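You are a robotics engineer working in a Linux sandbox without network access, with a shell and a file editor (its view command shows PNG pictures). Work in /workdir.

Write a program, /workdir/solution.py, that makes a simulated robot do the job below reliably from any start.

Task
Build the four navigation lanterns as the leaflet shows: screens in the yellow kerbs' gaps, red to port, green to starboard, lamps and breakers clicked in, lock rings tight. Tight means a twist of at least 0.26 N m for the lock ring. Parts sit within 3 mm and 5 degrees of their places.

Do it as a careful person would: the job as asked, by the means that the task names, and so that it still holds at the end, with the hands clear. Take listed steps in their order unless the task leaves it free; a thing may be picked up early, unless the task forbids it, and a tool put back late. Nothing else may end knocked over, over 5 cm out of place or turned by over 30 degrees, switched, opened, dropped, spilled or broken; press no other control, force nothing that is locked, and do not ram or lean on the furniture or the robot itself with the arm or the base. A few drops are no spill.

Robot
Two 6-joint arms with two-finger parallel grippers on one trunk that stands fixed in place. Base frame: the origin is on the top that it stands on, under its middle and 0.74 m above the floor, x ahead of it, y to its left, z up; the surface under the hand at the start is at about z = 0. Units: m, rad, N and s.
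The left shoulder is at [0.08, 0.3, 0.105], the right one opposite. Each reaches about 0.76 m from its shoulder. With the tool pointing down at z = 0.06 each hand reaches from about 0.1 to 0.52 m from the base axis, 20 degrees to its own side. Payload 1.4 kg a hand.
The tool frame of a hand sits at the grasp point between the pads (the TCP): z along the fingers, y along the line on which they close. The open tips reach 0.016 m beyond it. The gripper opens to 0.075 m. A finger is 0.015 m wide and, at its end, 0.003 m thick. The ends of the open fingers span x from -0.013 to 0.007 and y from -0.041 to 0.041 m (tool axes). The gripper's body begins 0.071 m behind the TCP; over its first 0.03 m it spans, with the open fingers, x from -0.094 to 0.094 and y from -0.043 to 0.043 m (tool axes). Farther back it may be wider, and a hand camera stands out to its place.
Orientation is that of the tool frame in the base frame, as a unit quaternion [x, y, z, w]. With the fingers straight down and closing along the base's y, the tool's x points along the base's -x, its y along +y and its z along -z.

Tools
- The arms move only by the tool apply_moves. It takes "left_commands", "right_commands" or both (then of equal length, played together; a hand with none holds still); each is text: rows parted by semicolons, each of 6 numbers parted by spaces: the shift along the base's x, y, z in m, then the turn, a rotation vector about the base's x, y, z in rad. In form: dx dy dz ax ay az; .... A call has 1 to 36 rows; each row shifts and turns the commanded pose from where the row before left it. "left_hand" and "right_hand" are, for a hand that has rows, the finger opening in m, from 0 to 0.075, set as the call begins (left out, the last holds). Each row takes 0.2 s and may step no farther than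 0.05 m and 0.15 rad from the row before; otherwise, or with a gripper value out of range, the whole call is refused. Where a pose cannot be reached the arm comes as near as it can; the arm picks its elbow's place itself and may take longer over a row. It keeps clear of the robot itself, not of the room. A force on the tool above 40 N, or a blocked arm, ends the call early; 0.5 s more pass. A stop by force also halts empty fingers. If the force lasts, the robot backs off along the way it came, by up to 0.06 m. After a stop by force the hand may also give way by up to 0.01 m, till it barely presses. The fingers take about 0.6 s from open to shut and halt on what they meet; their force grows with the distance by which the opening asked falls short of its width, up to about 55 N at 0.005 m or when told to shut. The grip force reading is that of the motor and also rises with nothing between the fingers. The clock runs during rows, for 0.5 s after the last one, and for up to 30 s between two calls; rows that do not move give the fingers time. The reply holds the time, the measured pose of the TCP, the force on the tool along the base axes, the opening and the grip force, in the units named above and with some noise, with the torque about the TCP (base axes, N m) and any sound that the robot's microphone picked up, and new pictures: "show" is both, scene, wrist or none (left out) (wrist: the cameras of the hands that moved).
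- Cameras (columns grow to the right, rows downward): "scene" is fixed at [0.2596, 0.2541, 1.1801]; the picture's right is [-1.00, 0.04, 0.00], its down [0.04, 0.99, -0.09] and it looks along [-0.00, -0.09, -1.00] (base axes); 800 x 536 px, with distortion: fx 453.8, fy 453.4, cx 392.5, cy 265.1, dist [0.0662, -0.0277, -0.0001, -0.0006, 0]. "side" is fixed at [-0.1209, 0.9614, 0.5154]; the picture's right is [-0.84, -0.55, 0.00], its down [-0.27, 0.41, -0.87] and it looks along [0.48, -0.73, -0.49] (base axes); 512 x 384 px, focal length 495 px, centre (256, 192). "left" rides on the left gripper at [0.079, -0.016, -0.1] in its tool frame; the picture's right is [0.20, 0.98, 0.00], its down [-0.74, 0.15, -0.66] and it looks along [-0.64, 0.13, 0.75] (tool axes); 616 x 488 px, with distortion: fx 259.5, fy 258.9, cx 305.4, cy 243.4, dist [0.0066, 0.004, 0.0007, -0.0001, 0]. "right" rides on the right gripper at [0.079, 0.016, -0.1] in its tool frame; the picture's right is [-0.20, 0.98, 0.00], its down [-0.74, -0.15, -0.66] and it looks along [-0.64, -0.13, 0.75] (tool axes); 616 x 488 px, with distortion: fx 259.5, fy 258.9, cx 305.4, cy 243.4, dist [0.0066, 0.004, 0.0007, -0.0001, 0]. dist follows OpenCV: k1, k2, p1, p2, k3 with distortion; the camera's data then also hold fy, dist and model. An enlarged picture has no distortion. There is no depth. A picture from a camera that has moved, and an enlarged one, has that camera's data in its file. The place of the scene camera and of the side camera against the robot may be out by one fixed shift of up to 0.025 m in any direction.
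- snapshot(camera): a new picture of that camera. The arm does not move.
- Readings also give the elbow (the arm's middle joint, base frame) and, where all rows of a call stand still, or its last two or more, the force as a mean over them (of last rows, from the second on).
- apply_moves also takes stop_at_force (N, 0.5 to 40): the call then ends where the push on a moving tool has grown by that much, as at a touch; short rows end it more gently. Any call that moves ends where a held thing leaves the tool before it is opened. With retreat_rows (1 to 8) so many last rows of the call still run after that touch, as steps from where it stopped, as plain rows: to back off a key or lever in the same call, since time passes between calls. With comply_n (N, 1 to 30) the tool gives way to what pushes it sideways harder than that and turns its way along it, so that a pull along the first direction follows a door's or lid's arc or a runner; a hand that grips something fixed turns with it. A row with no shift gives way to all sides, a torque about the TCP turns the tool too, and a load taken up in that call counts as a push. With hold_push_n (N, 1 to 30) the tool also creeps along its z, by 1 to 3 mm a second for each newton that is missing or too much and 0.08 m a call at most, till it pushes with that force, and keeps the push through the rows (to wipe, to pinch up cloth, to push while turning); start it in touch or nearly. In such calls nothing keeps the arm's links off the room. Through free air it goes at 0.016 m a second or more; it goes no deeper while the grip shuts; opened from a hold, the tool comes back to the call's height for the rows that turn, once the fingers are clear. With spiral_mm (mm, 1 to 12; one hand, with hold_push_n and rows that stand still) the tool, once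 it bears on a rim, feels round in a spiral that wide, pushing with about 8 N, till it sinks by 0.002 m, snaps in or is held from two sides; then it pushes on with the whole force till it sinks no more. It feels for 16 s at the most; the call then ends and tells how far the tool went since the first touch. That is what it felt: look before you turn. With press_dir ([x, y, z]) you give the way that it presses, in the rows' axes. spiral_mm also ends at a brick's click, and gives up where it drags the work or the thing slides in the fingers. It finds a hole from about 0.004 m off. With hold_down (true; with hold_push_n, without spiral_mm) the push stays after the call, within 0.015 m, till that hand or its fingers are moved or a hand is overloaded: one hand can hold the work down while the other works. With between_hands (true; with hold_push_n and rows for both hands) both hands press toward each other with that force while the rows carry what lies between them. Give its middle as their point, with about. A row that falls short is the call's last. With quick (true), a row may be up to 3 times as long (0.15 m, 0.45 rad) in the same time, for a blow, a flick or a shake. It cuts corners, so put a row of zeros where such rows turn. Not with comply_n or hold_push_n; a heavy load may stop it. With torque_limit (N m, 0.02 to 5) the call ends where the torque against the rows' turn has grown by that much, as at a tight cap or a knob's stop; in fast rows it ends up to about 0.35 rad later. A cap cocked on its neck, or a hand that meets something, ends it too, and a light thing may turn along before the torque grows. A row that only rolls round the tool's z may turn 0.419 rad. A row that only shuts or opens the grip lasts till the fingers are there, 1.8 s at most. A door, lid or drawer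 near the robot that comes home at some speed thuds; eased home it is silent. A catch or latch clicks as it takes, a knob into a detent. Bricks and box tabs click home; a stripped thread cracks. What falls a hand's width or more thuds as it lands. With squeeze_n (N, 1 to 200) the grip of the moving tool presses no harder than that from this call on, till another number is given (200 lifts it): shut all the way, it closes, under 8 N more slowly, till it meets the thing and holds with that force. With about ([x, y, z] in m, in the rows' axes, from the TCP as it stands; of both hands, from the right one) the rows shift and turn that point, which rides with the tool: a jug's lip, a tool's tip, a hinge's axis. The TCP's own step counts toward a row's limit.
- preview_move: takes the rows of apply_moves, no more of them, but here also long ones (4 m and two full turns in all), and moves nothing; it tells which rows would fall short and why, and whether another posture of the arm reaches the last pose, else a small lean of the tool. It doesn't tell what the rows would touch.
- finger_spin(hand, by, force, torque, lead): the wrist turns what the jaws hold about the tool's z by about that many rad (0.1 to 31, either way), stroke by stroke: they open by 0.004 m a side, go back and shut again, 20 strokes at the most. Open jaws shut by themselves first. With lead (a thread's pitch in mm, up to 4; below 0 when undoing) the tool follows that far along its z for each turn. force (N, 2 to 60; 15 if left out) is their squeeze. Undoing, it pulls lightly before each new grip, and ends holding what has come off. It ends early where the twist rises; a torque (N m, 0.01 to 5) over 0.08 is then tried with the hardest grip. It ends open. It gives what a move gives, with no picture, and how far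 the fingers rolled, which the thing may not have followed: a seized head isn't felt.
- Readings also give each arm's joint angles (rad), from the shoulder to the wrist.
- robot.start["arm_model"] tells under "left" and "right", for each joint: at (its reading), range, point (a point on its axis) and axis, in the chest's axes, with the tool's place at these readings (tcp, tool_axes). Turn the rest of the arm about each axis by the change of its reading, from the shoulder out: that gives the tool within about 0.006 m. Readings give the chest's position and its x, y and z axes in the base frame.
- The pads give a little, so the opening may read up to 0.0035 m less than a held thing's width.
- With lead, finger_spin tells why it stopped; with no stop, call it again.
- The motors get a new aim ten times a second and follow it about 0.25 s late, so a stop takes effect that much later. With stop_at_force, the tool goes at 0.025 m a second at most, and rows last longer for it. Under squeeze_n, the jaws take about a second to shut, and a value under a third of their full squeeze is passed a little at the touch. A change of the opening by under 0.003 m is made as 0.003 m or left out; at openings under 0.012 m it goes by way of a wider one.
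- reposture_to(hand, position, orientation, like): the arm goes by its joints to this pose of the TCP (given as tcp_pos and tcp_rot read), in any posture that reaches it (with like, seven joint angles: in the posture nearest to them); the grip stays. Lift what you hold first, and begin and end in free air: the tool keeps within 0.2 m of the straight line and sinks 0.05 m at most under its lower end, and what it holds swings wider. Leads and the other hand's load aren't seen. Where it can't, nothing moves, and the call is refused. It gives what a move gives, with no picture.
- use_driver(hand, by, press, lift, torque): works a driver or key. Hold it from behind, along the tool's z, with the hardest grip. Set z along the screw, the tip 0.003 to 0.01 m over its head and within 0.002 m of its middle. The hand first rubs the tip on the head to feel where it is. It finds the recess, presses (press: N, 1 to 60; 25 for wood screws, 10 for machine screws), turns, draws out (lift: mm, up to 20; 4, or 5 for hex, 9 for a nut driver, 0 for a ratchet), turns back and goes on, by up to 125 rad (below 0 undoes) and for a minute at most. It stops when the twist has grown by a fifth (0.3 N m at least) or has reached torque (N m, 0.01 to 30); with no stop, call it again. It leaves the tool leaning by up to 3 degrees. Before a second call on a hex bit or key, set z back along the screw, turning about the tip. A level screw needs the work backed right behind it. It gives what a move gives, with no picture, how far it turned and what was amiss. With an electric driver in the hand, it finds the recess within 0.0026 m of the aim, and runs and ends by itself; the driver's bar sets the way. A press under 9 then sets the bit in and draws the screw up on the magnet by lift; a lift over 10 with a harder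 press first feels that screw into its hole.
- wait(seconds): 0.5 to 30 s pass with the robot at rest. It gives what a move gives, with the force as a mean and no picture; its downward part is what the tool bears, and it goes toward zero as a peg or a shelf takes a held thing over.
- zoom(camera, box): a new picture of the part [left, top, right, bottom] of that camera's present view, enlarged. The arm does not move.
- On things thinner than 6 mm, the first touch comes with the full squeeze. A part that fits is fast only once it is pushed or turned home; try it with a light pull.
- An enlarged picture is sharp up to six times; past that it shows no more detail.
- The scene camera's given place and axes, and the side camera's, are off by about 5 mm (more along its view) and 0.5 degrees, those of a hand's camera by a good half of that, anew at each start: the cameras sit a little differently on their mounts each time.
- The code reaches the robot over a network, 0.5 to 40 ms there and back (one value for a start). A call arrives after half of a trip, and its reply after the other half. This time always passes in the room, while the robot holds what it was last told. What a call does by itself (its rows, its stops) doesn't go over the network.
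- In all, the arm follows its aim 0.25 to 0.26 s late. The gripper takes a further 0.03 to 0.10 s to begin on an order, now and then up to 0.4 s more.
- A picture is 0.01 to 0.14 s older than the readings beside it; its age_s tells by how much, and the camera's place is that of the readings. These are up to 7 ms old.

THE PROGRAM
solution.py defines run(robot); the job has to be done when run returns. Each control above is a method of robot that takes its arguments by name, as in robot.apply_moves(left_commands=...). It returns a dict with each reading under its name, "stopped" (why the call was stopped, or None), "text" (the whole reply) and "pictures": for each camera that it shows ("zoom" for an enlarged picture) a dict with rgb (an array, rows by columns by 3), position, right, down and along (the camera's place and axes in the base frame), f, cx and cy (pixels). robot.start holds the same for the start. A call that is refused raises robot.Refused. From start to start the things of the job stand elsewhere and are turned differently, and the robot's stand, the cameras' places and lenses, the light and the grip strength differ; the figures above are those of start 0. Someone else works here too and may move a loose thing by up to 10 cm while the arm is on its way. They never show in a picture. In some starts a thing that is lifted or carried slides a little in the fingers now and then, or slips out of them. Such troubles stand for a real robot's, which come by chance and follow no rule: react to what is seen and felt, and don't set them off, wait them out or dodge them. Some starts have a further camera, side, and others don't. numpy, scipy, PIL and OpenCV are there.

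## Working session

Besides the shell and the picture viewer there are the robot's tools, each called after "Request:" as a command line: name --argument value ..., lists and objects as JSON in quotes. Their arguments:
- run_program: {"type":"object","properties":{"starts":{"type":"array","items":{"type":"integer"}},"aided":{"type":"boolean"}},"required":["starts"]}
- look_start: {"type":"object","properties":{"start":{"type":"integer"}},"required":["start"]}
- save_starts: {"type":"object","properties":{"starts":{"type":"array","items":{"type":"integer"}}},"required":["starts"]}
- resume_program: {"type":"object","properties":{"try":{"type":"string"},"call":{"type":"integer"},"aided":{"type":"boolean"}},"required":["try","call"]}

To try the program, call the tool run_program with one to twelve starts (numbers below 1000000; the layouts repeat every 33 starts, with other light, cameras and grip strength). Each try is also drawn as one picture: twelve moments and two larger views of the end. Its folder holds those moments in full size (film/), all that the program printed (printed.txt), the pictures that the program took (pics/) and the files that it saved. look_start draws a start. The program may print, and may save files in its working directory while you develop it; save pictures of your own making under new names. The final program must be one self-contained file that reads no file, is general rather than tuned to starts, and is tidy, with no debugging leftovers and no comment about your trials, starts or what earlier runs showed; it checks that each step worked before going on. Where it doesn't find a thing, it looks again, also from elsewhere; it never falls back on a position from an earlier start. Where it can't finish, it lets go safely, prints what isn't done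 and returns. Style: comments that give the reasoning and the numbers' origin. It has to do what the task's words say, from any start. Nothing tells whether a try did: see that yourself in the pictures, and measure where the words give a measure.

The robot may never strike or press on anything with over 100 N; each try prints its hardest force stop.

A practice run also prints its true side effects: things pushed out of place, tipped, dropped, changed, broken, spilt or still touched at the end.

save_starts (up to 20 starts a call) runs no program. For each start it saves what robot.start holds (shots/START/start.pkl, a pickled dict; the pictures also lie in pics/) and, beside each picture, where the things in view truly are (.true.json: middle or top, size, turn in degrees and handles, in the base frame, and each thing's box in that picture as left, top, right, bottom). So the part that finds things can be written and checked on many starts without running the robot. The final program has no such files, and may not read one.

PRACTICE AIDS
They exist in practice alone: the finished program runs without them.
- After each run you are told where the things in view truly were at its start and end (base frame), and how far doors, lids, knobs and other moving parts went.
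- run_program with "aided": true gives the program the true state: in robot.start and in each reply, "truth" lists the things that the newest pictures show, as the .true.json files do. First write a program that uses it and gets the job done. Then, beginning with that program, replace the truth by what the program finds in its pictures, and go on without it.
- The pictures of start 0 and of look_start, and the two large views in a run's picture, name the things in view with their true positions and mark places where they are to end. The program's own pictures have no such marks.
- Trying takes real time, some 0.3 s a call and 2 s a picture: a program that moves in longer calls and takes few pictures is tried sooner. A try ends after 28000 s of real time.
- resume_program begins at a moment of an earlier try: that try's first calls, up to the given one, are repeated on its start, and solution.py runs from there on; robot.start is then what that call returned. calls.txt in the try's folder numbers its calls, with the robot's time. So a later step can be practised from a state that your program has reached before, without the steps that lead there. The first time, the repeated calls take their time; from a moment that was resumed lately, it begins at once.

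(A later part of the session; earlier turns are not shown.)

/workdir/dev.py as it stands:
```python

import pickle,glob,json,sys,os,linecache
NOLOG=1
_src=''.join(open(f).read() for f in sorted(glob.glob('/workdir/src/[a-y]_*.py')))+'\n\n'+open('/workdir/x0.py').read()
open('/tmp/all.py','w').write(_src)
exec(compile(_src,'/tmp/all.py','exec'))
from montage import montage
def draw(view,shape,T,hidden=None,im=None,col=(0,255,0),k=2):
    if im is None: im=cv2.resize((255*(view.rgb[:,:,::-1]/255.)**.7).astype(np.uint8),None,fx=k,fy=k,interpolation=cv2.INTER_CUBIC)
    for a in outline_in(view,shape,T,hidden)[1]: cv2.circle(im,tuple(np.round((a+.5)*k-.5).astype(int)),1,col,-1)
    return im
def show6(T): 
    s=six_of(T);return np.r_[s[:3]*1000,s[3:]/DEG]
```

```bash
cd /workdir && cat src/f_bench.py src/h_hands.py
```

```text
# ---------------------------------------------------------------------------------------------------- the bench

BAR = Bar()
# The bar is screwed to the middle of a 0.85 by 1.4 m top with a wall at its far edge. In the bar's frame:
WALL_X, SIDE_Y = 0.42, 0.75  # other furniture may stand right beside the top
IN_USE = (-0.41, 0.38, -0.68, 0.68)
CELL = 4 * MM  # of the grid that is laid over this part of it
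TABS, TABS_X = Block(30, 410, 0, 3), -25 * MM  # the steel tabs at the board's ends
BOARD_CORNERS = np.array(list(itertools.product(BOARD[:2], BOARD[2:], (0, BOARD_TOP))))


def level_grid(frame, x0, x1, y0, y1, pitch):
    x, y = np.meshgrid(np.arange(x0, x1, pitch), np.arange(y0, y1, pitch), indexing='ij')
    return carry(frame, np.stack([x, y, 0 * x], axis=-1))


def rough_bars(view):
    """Likely poses of the bar ahead of the robot, by its red-brown board round the pale lanterns and labels."""
    pitch, reach, margins = 4 * MM, 0.36, np.array([-0.11, 0.06, -0.21, 0.21])
    board = level_grid(shift(z=BOARD_TOP), *margins, pitch)
    bare = ((board[..., 0] > -0.068) & (board[..., 0] < BOARD[1]) & (np.abs(board[..., 1]) < BOARD[3])
            & ~BAR.contains(board, 3 * MM))
    found = []
    for frame in shift(0.38) @ turn(2, np.arange(-60, 61, 3) * DEG):
        pixels = view.project(level_grid(raised(frame, BOARD_TOP), *margins + reach * np.array([-1, 1, -1, 1]), pitch))
        red, green, _ = np.moveaxis(np.log(view.sample(pixels) + 5), -1, 0)
        shown = view.shows(pixels)
        # The board's red exceeds its green by 0.3 to 0.7 (log) more than that of the bench does, or 0.15 in glare.
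        brown = np.clip((red - green - np.percentile((red - green)[shown], 35) - 0.05) / 0.15, 0, 1) * shown
        scores = cv2.matchTemplate(brown.astype(np.float32), np.where(bare, 1, -0.7).astype(np.float32), cv2.TM_CCORR)
        for _ in range(3):
            _, score, _, (j, i) = cv2.minMaxLoc(scores)
            cv2.circle(scores, (j, i), 20, -1e6, -1)
            found.append((score, frame @ shift(i * pitch - reach, j * pitch - reach)))
    chosen = []
    for _, pose in sorted(found, key=lambda one: -one[0]):
        if all(np.linalg.norm(pose[:3, 3] - other[:3, 3]) > 0.04 for other in chosen):
            chosen.append(pose)
    return chosen[:8]


def fit_bar_from_above(view, rough):
    return fit_pose([view], BAR, rough, rough, [8 * MM, 8 * MM, 25 * MM, 0.05 * DEG, 0.05 * DEG, 2 * DEG],
                    np.array([12, 8, 5, 3, 2, 1, 1]) * MM)


class Clutter:
    """An obstacle: the marked cells of the bench's grid, up to one height."""

    def __init__(self, bar, marked, top):
        self.inverse, self.top = inv(bar @ shift(IN_USE[0], IN_USE[2])), top
        self.away = np.minimum(cv2.distanceTransform((~marked).view(np.uint8), cv2.DIST_L2, 5) * CELL, 1)

    def distance(self, P):
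        at = np.round(carry(self.inverse, P)[..., :2] / CELL).astype(int)
        i, j = np.moveaxis(np.clip(at, 0, np.array(self.away.shape) - 1), -1, 0)
        return np.hypot(self.away[i, j], np.maximum(P[..., 2] - self.top, 0))


class Bench:
    """What is known of the bench: the bar's pose, the parts, and everything else that is in the way."""

    def __init__(self):
        self.bar = None
        self.parts, self.fixtures, self.clutter = [], [], []
        self.unseen = None  # a Clutter of the cells that no picture has shown

    def on_bar(self, station, x=0.0, z=0.0):
        return self.bar @ shift(x, STATION_Y[station], z)

    def loose(self, kind=None, colour=None):
        return [part for part in self.parts if not part.built and kind in (None, part.kind)
                and colour in (None, part.colour)]

    def forget(self, part):
        self.parts = [other for other in self.parts if other is not part]

    def obstacles(self, without=None):
        x0, x1, _, y1 = BOARD
        found = [Prism(self.bar @ shift((x0 + x1) / 2), (x1 - x0) / 2, y1, 0, -0.05, BOARD_TOP),
                 Prism(self.bar @ shift(TABS_X), TABS.x, TABS.y, 0, -0.05, TABS.top)]
        for station in range(4):
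            found += [Prism(self.on_bar(station), 0, 0, radius * MM, 0, top)
                      for radius, top in ((30, FOOT_TOP), (24.5, NECK_TOP), (17, COLLAR_TOP))]
            found.append(Prism(self.on_bar(station, HOLDER_X), 9 * MM, 15 * MM, 0, 0, HOLDER_TOP))
        return found + self.fixtures + self.clutter + [prism_round(part.shape, part.pose) for part in self.parts
                                                       if part is not without]

    def hides(self, P, without=None):
        """Whether points lie in the bar or in a part that stands on it."""
        inside = BAR.contains(carry(inv(self.bar), P), -0.4 * MM)
        for part in self.parts:
            if part.built and part is not without:
                inside |= part.shape.contains(carry(inv(part.pose), P), 0)
        return inside

    def free_spots(self, part, arm):
        """Spots on the bench where a part may be set down for a new grip, the roomiest and handiest first."""
        x, y = np.meshgrid(np.arange(-0.27, 0.24, 0.015), np.arange(-0.58, 0.58, 0.015))
        spots = carry(self.bar, np.c_[x.ravel(), y.ravel(), np.full(x.size, 5 * MM)])
        ranges = np.array([np.linalg.norm(spots - foot, axis=1) for foot in FOOT.values()])
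        room = np.min([obstacle.distance(spots) for obstacle in self.obstacles(part) + [self.unseen]]
                      + [obstacle.distance(spots) - 0.04 for obstacle in robot_stand(arm)], axis=0) - part.shape.radius
        # The arms are most nimble about 0.28 m from their feet; a spot that both reach is worth more.
        merit = (np.minimum(room, 0.06) - 0.15 * np.abs(ranges - 0.28).min(axis=0)
                 + 0.02 * np.clip((0.52 - ranges.max(axis=0)) / 0.1, 0, 1))
        merit[(room < 15 * MM) | (spots[:, 0] < 0.05) | (ranges.min(axis=0) > 0.5)] = -np.inf
        chosen = []
        while len(chosen) < 24 and np.isfinite(merit.max()):
            chosen.append(spots[merit.argmax()])
            merit[np.linalg.norm(spots - chosen[-1], axis=1) < 0.06] = -np.inf
        return [shift(x, y) for x, y, _ in chosen]

    def swing(self, arm, q, beyond=(), **options):
        """Takes an arm to a posture by a free way."""
        arm.swing(free_path(arm, q, self.obstacles(), beyond), pause=1, **options)

    def try_swing(self, arm, q):
        try:
            if joint_distance(arm.joints(), q) > 0.1:
                self.swing(arm, q)
            return True
        except Trouble:
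            return False

    def has_room(self, arm, q):
        q = np.atleast_2d(q)
        return clearance(*body_balls(arm, q, arm.tool_at(q), FULLY_OPEN), self.obstacles()) > 0.015

    def cover_built(self, view):
        for part in self.parts:
            if part.built:
                view.cover(carry(part.pose, part.shape.hull))

    def search_bar(self, view):
        """Finds the bar in a picture from an arm that is not yet calibrated, and so up to 30 mm and 8 degrees off."""
        eye, fits = view.pose, []
        for roll in np.array([0, -3, 3, -6, 6]) * DEG:
            start = eye @ turn(2, roll) @ inv(eye) @ self.bar
            for pixels in likely_shifts(view, BAR, start, 0.28 * view.focal[0], 3):
                pan, tilt = np.arctan(pixels / view.focal)
                T = eye @ turn(1, pan) @ turn(0, -tilt) @ inv(eye) @ start
                fits.append(self.fit_bar(view, T, 30 * MM, (12, 8, 5, 3, 2)))
        fit = max(fits, key=lambda fit: fit.support * fit.count ** 0.25)
        return self.fit_bar(view, fit.pose, 30 * MM, (8, 5, 5, 3, 3, 2, 1, 1))

    def fit_bar(self, view, start, doubt, reaches):
        return fit_pose([view], BAR, start, view.tool, [doubt / 2] * 3 + [doubt / 0.4] * 3, np.array(reaches) * MM,
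                        expected=self.bar)

    def sight_bar(self, arm):
        """Takes a picture and corrects the arm's pose by the bar in it."""
        view = arm.look()
        arm.cover_hand(view)
        self.cover_built(view)
        fit = max((self.fit_bar(view, self.bar, 4 * MM, reaches) for reaches in ((3, 2, 1, 1), (8, 5, 3, 2, 1, 1))),
                  key=lambda fit: fit.support)
        if DEBUG: note('sight', view, BAR, fit, self.bar, keep=fit.support < 0.7)
        if fit.support < 0.55 or fit.count < 60:
            raise Trouble(f'the {arm.side} hand does not make out the bar')
        arm.take_sighting(view, self.bar @ inv(fit.pose) @ view.pose)

    def viewpoints(self, arm):
        """Postures from which the hand sees the bar well from a safe height, the most different ones first."""
        q = np.random.default_rng(0).uniform([-1.6, -0.9, 0.6, -0.3, -0.7, -1.6], [1.6, 1.1, 2.5, 1.45, 0.7, 1.6],
                                             (20000, 6))
        tools = arm.tool_at(q)
        lanterns = np.array([self.on_bar(k, HOLDER_X / 2, FOOT_TOP)[:3, 3] for k in range(4)])
        seen = carry(inv(tools @ arm.camera_in_tool()), lanterns)
        well = ((np.abs(seen[..., :2]) < seen[..., 2:] * [0.8, 0.55]).all(axis=-1)
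                & (np.linalg.norm(seen, axis=-1) < 0.4)).sum(axis=1)
        range_ = np.linalg.norm(seen, axis=-1).min(axis=1)
        fit = ((well >= 2) & (tools[:, 2, 3] > 0.11) & (tools[:, 2, 3] < 0.2) & (lean_of(tools) > 130 * DEG)
               & (slack_of(q) > 5 * DEG))
        centres, radii = body_balls(arm, q[fit], tools[fit], FULLY_OPEN)
        fit[fit] = np.minimum(clearance(centres, radii + 0.02, self.obstacles()), robot_gap(arm, centres, radii)) > 0.025
        fit &= range_ < np.percentile(range_[fit], 20) + 0.06
        q, chosen = q[fit], [np.argmin(range_[fit] - 0.03 * well[fit])]
        for _ in range(13):
            chosen.append(np.linalg.norm(q[:, None] - q[chosen], axis=-1).min(axis=1).argmax())
        return q[chosen]

    def calibrate(self, arm):
        """Fits the arm's model to eight views of the bar."""
        tips_found = False
        for q in self.viewpoints(arm):
            if len(arm.sightings) == 8 or not self.try_swing(arm, q):
                continue
            tips_found = tips_found or arm.find_fingertips([arm.look(OpenFingertips().points)])
            view = arm.look()
            arm.cover_hand(view)
            fit = self.search_bar(view) if len(arm.sightings) < 3 else self.fit_bar(view, self.bar, 10 * MM, (8, 5, 3, 2, 1, 1))
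            if DEBUG: note('calib', view, BAR, fit, self.bar, keep=fit.support < 0.7, more=tips_found)
            if tips_found and fit.support > 0.72 and fit.count > 200:
                arm.learn(view, self.bar @ inv(fit.pose) @ view.pose)
        if len(arm.sightings) < 4:
            raise Trouble(f'the {arm.side} arm could not be calibrated on the bar')

# ------------------------------------------------------------------------------------------------------ handling

LOOK_RISE = 0.035  # from this far over its grip, the hand's camera sees a part clear of the fingers


def fit_resting(views, shape, expected, doubt, turns=(0,), hidden=None, height_doubt=1.5 * MM):
    """Finds a resting part within `doubt` of where it is expected, trying some turns about the vertical."""
    middle = shift(*carry(expected, shape.middle))
    tries = [middle @ turn(2, angle) @ inv(middle) @ expected for angle in turns]
    found = [(*best_shift(views[0], shape, T, doubt, hidden), T) for T in tries]
    _, pixels, T = max(found, key=lambda one: one[0])
    T = slid(views[0], T, pixels, middle[:3, 3])
    return fit_pose(views, shape, T, shift(*carry(T, shape.middle)),
                    [5 * MM, 5 * MM, height_doubt, 0.3 * DEG, 0.3 * DEG, 10 * DEG], np.array([2.5, 1.5, 1, 0.6, 0.5]) * MM,
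                    hidden)


def nearest_alike(kind, pose, like):
    """Of the poses in which a part looks as it does at `pose`, the one turned least from `like`."""
    if kind.round:
        return pose @ turn(2, heading_of(pose[:3, :3].T @ like[:3, 0]))
    return max(pose @ kind.symmetries, key=lambda T: np.trace(T[:3, :3].T @ like[:3, :3]))


def padded(shape, pose, factor):
    """A shape's outline points, spread out round its middle."""
    return carry(pose, shape.middle + (shape.hull - shape.middle) * factor)


class Hands:
    """Picks parts up and puts them down. A part that is held is not among the bench's."""

    def __init__(self, arms, bench):
        self.arms, self.bench = arms, bench

    def travel(self, arm, T, rise, **options):
        """Takes the tool by a free way to a height over a pose, with the other arm folded away to its own side."""
        if not self.bench.try_swing(arm.other, arm.other.parked):
            raise Trouble(f'the {arm.other.side} arm is in the way')
        arm.rest = np.zeros(6)
        over, at = arm.joints_for(np.array([raised(T, rise), T]))
        try:
            if not slack_of(np.array([over, at])).min() > -1 * DEG:
                raise NoWay(f'the {arm.side} arm does not reach that far')
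            self.bench.swing(arm, over, [np.clip(at, JOINT_LOW, JOINT_HIGH)], **options)
        except NoWay:
            arm.shunned.append(T)
            raise

    def route(self, part, goal):
        """The transfers that bring a part to a place, setting it down on the way where it has to be."""
        kind, obstacles = part.kind, self.bench.obstacles(part)
        start, grips = Place(part.pose, LOOK_RISE), kind.grips
        if start.rate(kind, grips, self.arms, obstacles).costs.min() > 3:
            costs = start.rate(kind, kind.odd_grips, self.arms, obstacles).costs
            grips = np.r_[grips, kind.odd_grips[np.unique(costs.argsort(axis=1)[:, :15])]].view(np.recarray)
        route, relays = [Transfer(*(place.rate(kind, grips, self.arms, obstacles) for place in (start, goal)))], []
        if not np.isfinite(start.costs.min() + goal.costs.min()):
            return route
        upright, lying = ([rest for rest in kind.rests if low < rest[2, 2] <= high] for low, high in ((0.9, 1), (-0.9, 0.9)))
        spots = self.bench.free_spots(part, self.arms[0])
        # A part that stands is the easier to take again, and stays where it is put.
        for batch, rests in ((spots, upright), (spots[:8], lying), (spots[8:], lying)):
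            if cost_of(route) < (2 if rests is upright else 4) * Transfer.EFFORT * len(route):
                break
            for spot, rest in itertools.product(batch, rests):
                spins = SPINS[:1] if kind.round and rests is upright else SPINS[::2]
                relays += [Place(spot @ spin @ rest, LOOK_RISE).rate(kind, grips, self.arms, obstacles) for spin in spins]
            route = cheapest_route(start, goal, relays)
        return route

    def locate(self, arm, part):
        """Corrects a resting part's pose by a close picture."""
        view = arm.look(padded(part.shape, part.pose, 1.3))
        arm.cover_hand(view)
        for other in self.bench.parts:
            ranges = [np.linalg.norm(one.middle() - view.pose[:3, 3]) for one in (other, part)]
            if 0.04 < ranges[0] < ranges[1] - 0.015:
                view.cover(carry(other.pose, other.shape.hull))
        spins = (0,) if part.kind.round and abs(part.pose[2, 2]) > 0.9 else np.array([0, -12, 12]) * DEG
        fit = fit_resting([view], part.shape, part.pose, 12 * MM, spins, lambda P: self.bench.hides(P, part))
        if DEBUG: note('locate', view, part.shape, fit, part.pose)
        if fit.support < 0.42 or fit.count < 25:
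            self.bench.forget(part)
            raise Trouble(f'the {part} is not where it was')
        part.pose = nearest_alike(part.kind, fit.pose, part.pose)

    def pick(self, part, transfer):
        arm, kind = self.arms[transfer.arm], part.kind
        planned, width = transfer.takes, transfer.grip.width
        grip = inv(part.pose) @ planned
        self.travel(arm, planned, LOOK_RISE, opening=FULLY_OPEN)
        self.locate(arm, part)
        T = part.pose @ grip
        arm.follow(line_between(arm.tool(), raised(T, LOOK_RISE), 0.02), opening=transfer.grip.opening, pause=1)
        self.bench.forget(part)
        left = arm.descend(T)
        if DEBUG: print('   at grip', s6(step_between(T, arm.tool())))
        if left > 5 * MM:
            raise Trouble(f'the fingers came down on something at the {part}')
        found = arm.set_fingers(0, kind.squeeze)
        if DEBUG: print(f'   gripped {found / MM:.1f} of {width / MM:.1f}', arm.read('finger_force'))
        if not width - 5 * MM < found < width + 3 * MM:
            arm.set_fingers(free_opening(max(width, found)))
            raise Trouble(f'the fingers missed the {part}')
        pose = inv(arm.tool()) @ part.pose
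        pose[1, 3] = inv(grip)[1, 3]  # the fingers centre what they take
        arm.held = Hold(part, pose, found)
        arm.lift(LOOK_RISE)
        return arm

    def measure_hold(self, arm):
        """Corrects the held part's pose in the fingers by a close picture; it may have slid and turned there."""
        hold = arm.held
        if not arm.still_holds():
            raise Trouble(f'the {hold.part} slipped out of the fingers')
        view = arm.look(padded(hold.shape, arm.tool() @ hold.pose, 1.3))
        to_tool, pads, expected = inv(view.tool), view.tool @ shift(*PAD), view.tool @ hold.pose

        def hidden(P):
            return in_fingers(carry(to_tool, P), view.opening, 0.7 * MM)

        starts = [expected]
        for angle in np.array([0, -12, 12, -25, 25]) * DEG:
            T = pads @ turn(1, angle) @ inv(pads) @ expected
            starts.append(slid(view, T, best_shift(view, hold.shape, T, 8 * MM, hidden)[1], pads[:3, 3], level=False))
        fits = [fit_pose([view], hold.shape, start, pads, [2 * MM, 0.5 * MM, 2 * MM, 1 * DEG, 5 * DEG, 3 * DEG],
                         np.array([3, 2, 1, 0.6, 0.5]) * MM, hidden) for start in starts]
        fit = max(fits, key=lambda fit: fit.support + 0.06 * (fit is fits[0]))
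        if DEBUG: note('hold', view, hold.shape, fit, expected, hidden, frame=pads, more=[round(f.support, 2) for f in fits])
        hold.pose = to_tool @ fit.pose

    def tool_for(self, arm, pose):
        """The tool's pose, close to its present turn, that puts the held part at `pose`."""
        return nearest_alike(arm.held.part.kind, pose, arm.tool() @ arm.held.pose) @ inv(arm.held.pose)

    def release(self, arm, pose, rise):
        """Lets go of a part that has come to rest. The load comes off first, or the soft arm would spring down."""
        part = arm.held.part
        arm.follow([arm.tool()])
        arm.set_fingers(free_opening(arm.held.width))
        arm.held, part.pose, part.score = None, pose, 1.0
        self.bench.parts.append(part)
        arm.lift(rise)

    def set_down(self, arm, planned, pose):
        """Stands the held part on the bench; `planned` is the tool's pose that should do it."""
        self.travel(arm, planned, LOOK_RISE)
        self.measure_hold(arm)
        T = self.tool_for(arm, pose)
        arm.follow(line_between(arm.tool(), raised(T, LOOK_RISE), 0.02))
        left = arm.descend(raised(T, -2 * MM))
        if DEBUG: print('   set down', s6(step_between(T, arm.tool())))
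        if left > 10 * MM:
            raise Trouble(f'something lies where the {arm.held.part} was to go')
        self.release(arm, T @ arm.held.pose, LOOK_RISE)

    def put_aside(self, arm):
        """Sets the held part down wherever the arm best can: at rest if it may be, else just as it is held."""
        hold, kind = arm.held, arm.held.part.kind
        rests = kind.rests + [resting(hold.shape, DOWN @ hold.pose)]
        poses = np.array(self.bench.free_spots(hold.part, arm))[:, None, None] @ SPINS[:, None] @ np.array(rests)
        costs = grip_costs(arm, poses @ inv(hold.pose), free_opening(hold.width), LOOK_RISE, self.bench.obstacles(), False)
        costs += np.r_[[3 - 3 * rest[2, 2] for rest in kind.rests], 9] + 0.1 * np.arange(len(poses))[:, None, None]
        if not np.isfinite(costs.min()):
            raise Trouble(f'there is no room to put the {hold.part} down')
        pose = poses[np.unravel_index(costs.argmin(), costs.shape)]
        self.set_down(arm, pose @ inv(hold.pose), pose)
```

```bash
cd /workdir && cat src/i_job.py && cat x0.py
```

```text
# ------------------------------------------------------------------------------------------------------- the job

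STATIONS = ('port', 'masthead', 'stern', 'starboard')


class Seat:
    """Where a part belongs. Heights are those of the part's underside over the bench, in mm.

    It comes down from `clear`, can hang up on a rim at `catch`, comes to rest at `rests`, and is pressed or screwed
    on from there to `home`.
    """

    def __init__(self, station, kind, colour, clear, catch, rests, home, x=0.0, heading=0.0):
        self.station, self.kind, self.colour = station, kind, colour
        self.on_bar = shift(x, STATION_Y[station], rests * MM) @ turn(2, heading)
        self.rise, self.catch, self.sink = (clear - rests) * MM, (catch - rests) * MM, (rests - home) * MM
        self.part, self.done = None, False
        self.turned = 0.0  # how far a lock ring has been screwed on

    def __str__(self):
        return f'{STATIONS[self.station]} {self.kind.name}'


def leaflet_steps():
    """The leaflet's five steps, each with its four seats from port to starboard."""
    screens = zip((SCREENS[k] for k in (0, 1, 2, 0)), ('black', 'blue', 'grey', 'black'))
    return [[Seat(k, LAMPS, 'white', 50, 41.2, 28, 26) for k in range(4)],
            [Seat(k, *screen, 75, 41.2, 35.8, 35.8, heading=KERBS[k, 0] + np.pi) for k, screen in enumerate(screens)],
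            [Seat(k, LENSES, colour, 79, 71.8, 35.8, 35.8) for k, colour in enumerate(('red', 'clear', 'clear', 'green'))],
            [Seat(k, RINGS, 'black', 93, 75, 33, 29) for k in range(4)],
            [Seat(k, BREAKERS, colour, 40, 29.9, 23, 22, x=HOLDER_X)
             for k, colour in enumerate(('purple', 'red', 'orange', 'purple'))]]


class Job:
    # Where a part is aimed at each try, from its seat: along the hand's camera's line of sight, where a picture
    # tells least, and across it (mm); and its turn (degrees).
    AIMS = [(0, 0, 0), (0, 0, 0), (1.1, 0, 0), (-1.1, 0, 0), (0, 0.9, 3), (0, -0.9, -3), (2.2, 0, -3), (-2.2, 0, 3),
            (1.2, 1.2, 0), (-1.2, -1.2, 0), (1.2, -1.2, 0), (-1.2, 1.2, 0)]
    THREAD_PITCH = 2 * MM
    # A free-running ring reads up to 0.15 N m from the joints' friction, so this reading means 0.33 N m or more.
    TIGHT = 0.48

    def __init__(self, robot):
        self.rig, self.bench = Rig(robot), Bench()
        self.arms = left, right = [Arm(self.rig, side) for side in FOOT]
        left.other, right.other = right, left
        self.hands, self.survey = Hands(self.arms, self.bench), Survey(self.rig, self.bench, self.arms)
        self.steps = leaflet_steps()
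        self.seats = [seat for step in self.steps for seat in step]

    def prepare(self):
        for arm in self.arms:
            arm.swing([np.r_[arm.joints()[0], FOLDED], arm.parked], pause=1)  # back and up, over everything
        self.survey.find_bar()
        for arm in self.arms:  # as far aside as the room allows, now that it is known
            arm.parked = next((q for q in map(arm.turned_out, (1.0, 0.8, 0.6)) if self.bench.has_room(arm, q)), arm.parked)
            self.bench.try_swing(arm, arm.parked)
        if self.survey.find_bar() < 0.6:
            raise Trouble('the scene camera does not show the bar')
        for arm in self.arms:
            self.bench.try_swing(arm.other, arm.other.parked)
            self.bench.calibrate(arm)
        self.survey.search(len(self.seats))

    def build(self):
        for number, step in enumerate(self.steps):
            for _, seat in itertools.product(range(6), step):
                # Nothing goes on a lantern that lacks an earlier part; the breakers stand apart.
                ready = seat.kind is BREAKERS or number == 0 or self.steps[number - 1][seat.station].done
                if ready and not seat.done:
                    self.attempt(seat)

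    def attempt(self, seat):
        if DEBUG: print(f'== {seat} t={self.rig.readings["clock"]:.0f}')
        try:
            if seat.part is None:
                self.bring(seat)
            if seat.kind is RINGS:
                self.screw(seat)
            elif seat.sink:
                self.click(seat)
            seat.done = True
        except Trouble as trouble:
            print(f'{seat}: {trouble}')
            self.clear_hands()
            if self.survey.sure_parts() < len(self.seats):
                self.survey.search(len(self.seats))

    def clear_hands(self):
        """Lifts the hands off the work and sets down what they hold."""
        for arm in self.arms:
            for _ in range(3):
                try:
                    if not arm.still_holds() and arm.opening == 0:
                        arm.follow([arm.tool()])
                        arm.set_fingers(free_opening(arm.read('gripper_width')))
                    if arm.tool()[2, 3] < 0.1:
                        arm.lift(min(0.1 - arm.tool()[2, 3], 0.06))
                    if arm.still_holds():
                        self.hands.put_aside(arm)
                    break
                except Trouble as trouble:
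                    print(trouble)

    def bring(self, seat):
        """Fetches the handiest part of the right sort, by way of other grips if need be, and puts it in its seat."""
        goal = Place(self.bench.bar @ seat.on_bar, seat.rise, on_bar=True)
        for _ in range(5):
            self.survey.check()
            routes = {part: self.hands.route(part, goal) for part in self.bench.loose(seat.kind, seat.colour)}
            if not routes:
                raise Trouble('the part is not to be seen')
            part = min(routes, key=lambda part: cost_of(routes[part]) + 20 * (part.score < Survey.SURE))
            if not np.isfinite(cost_of(routes[part])):
                raise Trouble('no arm can bring the part there')
            transfer = routes[part][0]
            if DEBUG: route_note(part, routes[part])
            arm = self.hands.pick(part, transfer)
            if transfer.end is goal:
                return self.insert(arm, transfer.puts, seat)
            self.hands.set_down(arm, transfer.puts, transfer.end.pose)
        raise Trouble('the part does not come within reach')

    def insert(self, arm, planned, seat):
        """Lowers the held part into its seat. Where it hangs up, it is lifted, measured and aimed anew."""
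        pose, part = self.bench.bar @ seat.on_bar, arm.held.part
        self.hands.travel(arm, planned, seat.rise)
        seat.snaps = self.rig.snaps
        for along, across, spin in self.AIMS:
            self.hands.measure_hold(arm)
            T = self.hands.tool_for(arm, pose @ turn(2, spin * DEG))
            stands = T @ arm.held.pose
            T = shift(*turn(2, heading_of(T[:3, 0]))[:3, :2] @ [along * MM, across * MM]) @ T
            arm.settle(raised(T, seat.rise), 1 * MM, tries=1)
            self.bench.sight_bar(arm)
            arm.settle(raised(T, seat.rise), 0.4 * MM)
            if DEBUG: print('   over', s6(step_between(raised(T, seat.rise), arm.tool())))
            if self.goes_in(arm, T, seat):
                self.hands.release(arm, stands, seat.rise + 6 * MM)
                seat.arm, seat.tool = arm, T
                return self.inspect(arm, part, seat)
            arm.lift(seat.rise - arm.height_over(T))
        raise Trouble('the part does not go in')

    @staticmethod
    def goes_in(arm, T, seat):
        """Lowers the tool to T and 3 mm beyond. The arm is so soft that it pushes with 6 N at most on the way."""
        height = seat.rise
        for goal, allowed in ((seat.catch - 8 * MM, seat.catch - 3.5 * MM), (-3 * MM, min(0.6 * seat.catch, 4 * MM))):
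            if goal > 0 or goal == -3 * MM:
                arm.follow(line_between(raised(T, height), raised(T, goal), 4 * MM), pause=1)
                if DEBUG: print('   down', round(goal / MM, 1), s6(step_between(T, arm.tool())), arm.read('ft_force'))
                if arm.height_over(T) > allowed:
                    return False
                height = goal
        return True

    def measure_seated(self, arm, part):
        """Where a part on the bar truly stands, against the bar in the same view."""
        self.bench.sight_bar(arm)
        view = arm.look(padded(part.shape, part.pose, 1.3))
        arm.cover_hand(view)
        hidden = lambda P: self.bench.hides(P, part)
        fits = [fit_pose([view], part.shape, raised(part.pose, height), shift(*part.middle()),
                         [1.5 * MM, 1.5 * MM, 4 * MM, 2 * DEG, 2 * DEG, 6 * DEG], np.array([3, 2, 1, 0.6, 0.5]) * MM,
                         hidden, expected=part.pose) for height in (0, 5 * MM)]
        fit = max(fits, key=lambda fit: fit.support + 0.05 * (fit is fits[0]))
        if DEBUG: note('seated', view, part.shape, fit, part.pose, hidden, more=[round(f.support, 2) for f in fits])
        return fit

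    def inspect(self, arm, part, seat):
        part.built = True
        fit = self.measure_seated(arm, part)
        seat.part = part

    def click(self, seat):
        """Presses a lamp or a breaker home with the shut fingers' tips, harder and harder until it snaps."""
        arm, part, T = seat.arm, seat.part, seat.tool.copy()
        T[:3, 3] = 0
        ends = carry(T, [(FINGER_FRONT, 0, FINGER[0, 0]), (FINGER[0, 1], 0, FINGER[0, 0])])
        touching = ends[ends[:, 2].argmin()] if np.ptp(ends[:, 2]) > MM else ends.mean(axis=0)
        T[:3, 3] = carry(self.bench.bar @ seat.on_bar, [0, 0, part.shape.height]) - touching
        if not 5 * MM < arm.height_over(T) < 0.04 or np.linalg.norm(arm.tool()[:2, 3] - T[:2, 3]) > 0.02:
            self.hands.travel(arm, T, 0.02)
            self.bench.sight_bar(arm)
        arm.set_fingers(4 * MM, 200)
        arm.settle(raised(T, 8 * MM), 0.8 * MM, tries=3)
        arm.follow([raised(T, 5 * MM), raised(T, 2 * MM), T])
        force = 0
        for harder in range(12, 37, 4):  # they snap at 16 to 19 N; the robot stops by itself at 40 N
            if self.rig.snaps == seat.snaps:
                arm.press(T, np.linspace(force, harder, 5)[1:])
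                force = harder
                if DEBUG: print('   press', force, s6(step_between(T, arm.tool())), arm.read('ft_force'))
        arm.press(T, np.linspace(force, 0, 5)[1:])
        arm.lift(0.02)
        if self.rig.snaps == seat.snaps:
            raise Trouble('the part does not click in')
        part.pose = raised(self.bench.bar @ seat.on_bar, -seat.sink)

    def best_stroke(self, seat):
        """The arm, the grip and the first and last heading of the longest clockwise stroke round a ring."""
        grips, obstacles = RINGS.grips.pose[:5], self.bench.obstacles(seat.part)
        tools, options = (self.bench.bar @ seat.on_bar @ SPINS)[None] @ grips[:, None], []
        for arm in self.arms:
            low, high = (grip_costs(arm, tools, 0.07, rise, obstacles, True) for rise in (5 * MM, seat.rise))
            for half in (4, 3, 2, 1):  # in steps of 15 degrees
                costs = np.max([high] + [np.roll(low, k, axis=1) for k in range(-half, half + 1)], axis=0) + 16 / half
                grip, middle = np.unravel_index(costs.argmin(), costs.shape)
                options.append((costs.min() + 2 * (arm is not seat.arm), arm, grips[grip],
                                (middle + half) * 15 * DEG, (middle - half) * 15 * DEG))
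        cost, *stroke = min(options, key=lambda option: option[0])
        if DEBUG: print('   stroke', round(cost, 1), stroke[0].side, round(180 - lean_of(stroke[1]) / DEG), np.array(stroke[2:]) / DEG)
        if not np.isfinite(cost):
            raise Trouble('no arm can turn the ring')
        return stroke

    def screw(self, seat):
        """Screws a lock ring down, stroke by stroke, until the twist shows it tight."""
        arm, grip, first, last = self.best_stroke(seat)

        def tool_at(heading, lower=0.0):
            sunk = min(seat.turned / (2 * np.pi) * self.THREAD_PITCH, seat.sink)
            return raised(self.bench.bar @ seat.on_bar, -sunk - lower) @ turn(2, heading) @ grip

        def turn_to(start, end, lower):
            arm.follow([tool_at(a, lower) for a in np.linspace(start, end, 2 + int(abs(end - start) / 0.125))[1:]])

        heading = (first + last) / 2
        self.hands.travel(arm, tool_at(heading), seat.rise, opening=0.07)
        self.bench.sight_bar(arm)
        arm.follow([raised(tool_at(heading), seat.rise)])
        if arm.descend(tool_at(heading)) > 5 * MM:
            raise Trouble('the fingers came down on something')
        twist, squeeze, limit = 0.0, 24, seat.turned + 7 * np.pi  # it takes two turns
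        while twist < self.TIGHT and seat.turned < limit:
            turn_to(heading, first, 0)
            heading, slipped = first, 0.0
            found = arm.set_fingers(0, squeeze)
            if abs(found - RINGS.grips.width[0]) > 4 * MM:
                raise Trouble('the fingers missed the ring')
            while twist < self.TIGHT and heading > last + 1e-3 and slipped < 20 * DEG:
                # The twist rises within 10 degrees, and fingers that slip much farther would walk off the ring.
                step = min(20 * DEG if twist < 0.25 else 4 * DEG, heading - last)
                turn_to(heading, heading - step, 2 * MM)
                heading, seat.turned, twist = heading - step, seat.turned + step, arm.read('moment')[2]
                slipped += step * (twist > 0.25)
                if DEBUG: print(f'   turn {seat.turned / DEG:.0f} {twist:.2f}', s6(step_between(tool_at(heading), arm.tool())), arm.read('ft_force'), found)
            squeeze += 8 * (slipped >= 20 * DEG)
            arm.follow([arm.tool()])
            arm.set_fingers(0.07)
            if twist < self.TIGHT:
                twist = 0.0
        turn_to(heading, (first + last) / 2, 0)
        arm.lift(seat.rise)
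        if twist < self.TIGHT:
            raise Trouble('the ring does not take the thread')
        seat.part.pose = raised(self.bench.bar @ seat.on_bar, -seat.sink)
        self.measure_seated(arm, seat.part)

    def leave(self):
        self.clear_hands()
        for arm in self.arms:
            self.bench.try_swing(arm, arm.parked)


def run(robot):
    job = Job(robot)
    if DEBUG: JOB.append(job)
    try:
        job.prepare()
        job.build()
    except (Trouble, robot.Refused) as trouble:
        print(f'Giving up: {trouble}')
    if job.bench.bar is not None:
        job.leave()
    undone = [str(seat) for seat in job.seats if not seat.done]
    print(f'Not done: {", ".join(undone)}.' if undone else 'All four lanterns are built.')
import pickle, time, os
np.set_printoptions(precision=1,suppress=True,linewidth=190,floatmode='fixed')
def s6(s): return np.r_[s[:3]/MM,s[3:]/DEG]
DEBUG=True
SHOWN=[0];JOB=[];CALLS=[0]
def note(tag,view,shape,fit,expected,hidden=None,keep=True,frame=None,more=''):
    SHOWN[0]+=1
    m=shift(*shape.middle) if hasattr(shape,'middle') else inv(expected)@view.tool
    if frame is None: d=step_between(expected@m,fit.pose@m)
    else: d=six_of(inv(frame)@fit.pose@inv(expected)@frame)
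    print('  ',tag,f'#{SHOWN[0]} c{CALLS[0]}',round(fit.support,2),fit.count,s6(d),more)
    if keep:
        im=(255*(view.rgb[:,:,::-1]/255.)**.7).astype(np.uint8)
        for p in outline_in(view,shape,fit.pose,hidden)[1]: cv2.circle(im,tuple(np.round(p).astype(int)),1,(0,255,0),-1)
        cv2.imwrite(f'fit{SHOWN[0]:03d}_{tag}.jpg',im)
    if tag in('hold','seated','locate'):
        pickle.dump(dict(pose=view.pose,tool=view.tool,opening=view.opening,focal=view.focal,centre=view.centre,dist=view.dist,fit=fit.pose,expected=expected,call=CALLS[0],
            shape=[k for k,v in globals().items() if v is shape][0],jpg=cv2.imencode('.jpg',view.rgb,[cv2.IMWRITE_JPEG_QUALITY,95])[1]),open(f'fit{SHOWN[0]:03d}.pkl','wb'))
def heard(reply):
    CALLS[0]+=1
    for l in reply['text'].split('\n'):
        if l.startswith(('heard','stopped')) or 'reach' in l: print(f'   !! c{CALLS[0]}',l[:200])
def route_note(part,R):
    print('  ',part,f'{part.score:.2f}',part.middle()/MM,[('LR'[t.arm],round(180-lean_of(t.takes)/DEG),round(180-lean_of(t.puts)/DEG),round(t.grip.width/MM),float(round(t.grip.doubt,1)),float(round(t.cost,1)),*map(int,t.end.pose[:2,3]/MM)) for t in R])
def survey_note(S,view,maps):
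    SHOWN[0]+=1;P=S.bench.loose()
    print('   survey',f'#{SHOWN[0]} c{CALLS[0]}',view.camera,S.sure_parts(),len(S.bench.parts),[f'{p} {p.score:.2f}' for p in P if p.score<.68])
    im=view.rgb[:,:,::-1].copy();im[view.covered>0]//=2
    for p in P:
        for a in outline_in(view,p.shape,p.pose)[1]: cv2.circle(im,tuple(np.round(a).astype(int)),1,(0,255,0),-1)
        cv2.putText(im,f'{p.colour[:3]} {p.kind.name[:4]} {p.score:.2f}',tuple(np.round(view.project(p.middle())).astype(int)-40),0,len(im)/2300,(0,255,255),2)
    k=min(1,1400/im.shape[1]);cv2.imwrite(f'fit{SHOWN[0]:03d}_survey.jpg',cv2.resize(im,None,fx=k,fy=k,interpolation=cv2.INTER_AREA))
def dump(job,name='state.pkl'):
    b=job.bench;S=job.survey
    pickle.dump(dict(bar=b.bar,parts=[(p.kind.name,p.colour,p.pose,p.score,p.built) for p in b.parts],leaflet=S.leaflet,seen=S.seen,wooden=S.wooden,strange=S.strange,correction=S.correction,
        arms=[(a.errors,a.mount,a.given_mount) for a in job.arms]),open(name,'wb'))
import builtins
_LOG=[]
def print(*a,**k):
    if not os.path.exists('/workdir/dev.py') or 'NOLOG' not in globals():
        if not _LOG: _LOG.append(open('log.txt','w'))
        builtins.print(*a,file=_LOG[0],flush=True)
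        if not(a and str(a[0]).startswith(('Not done','All four','Giving','SUM'))): return
    builtins.print(*a,**k)
```

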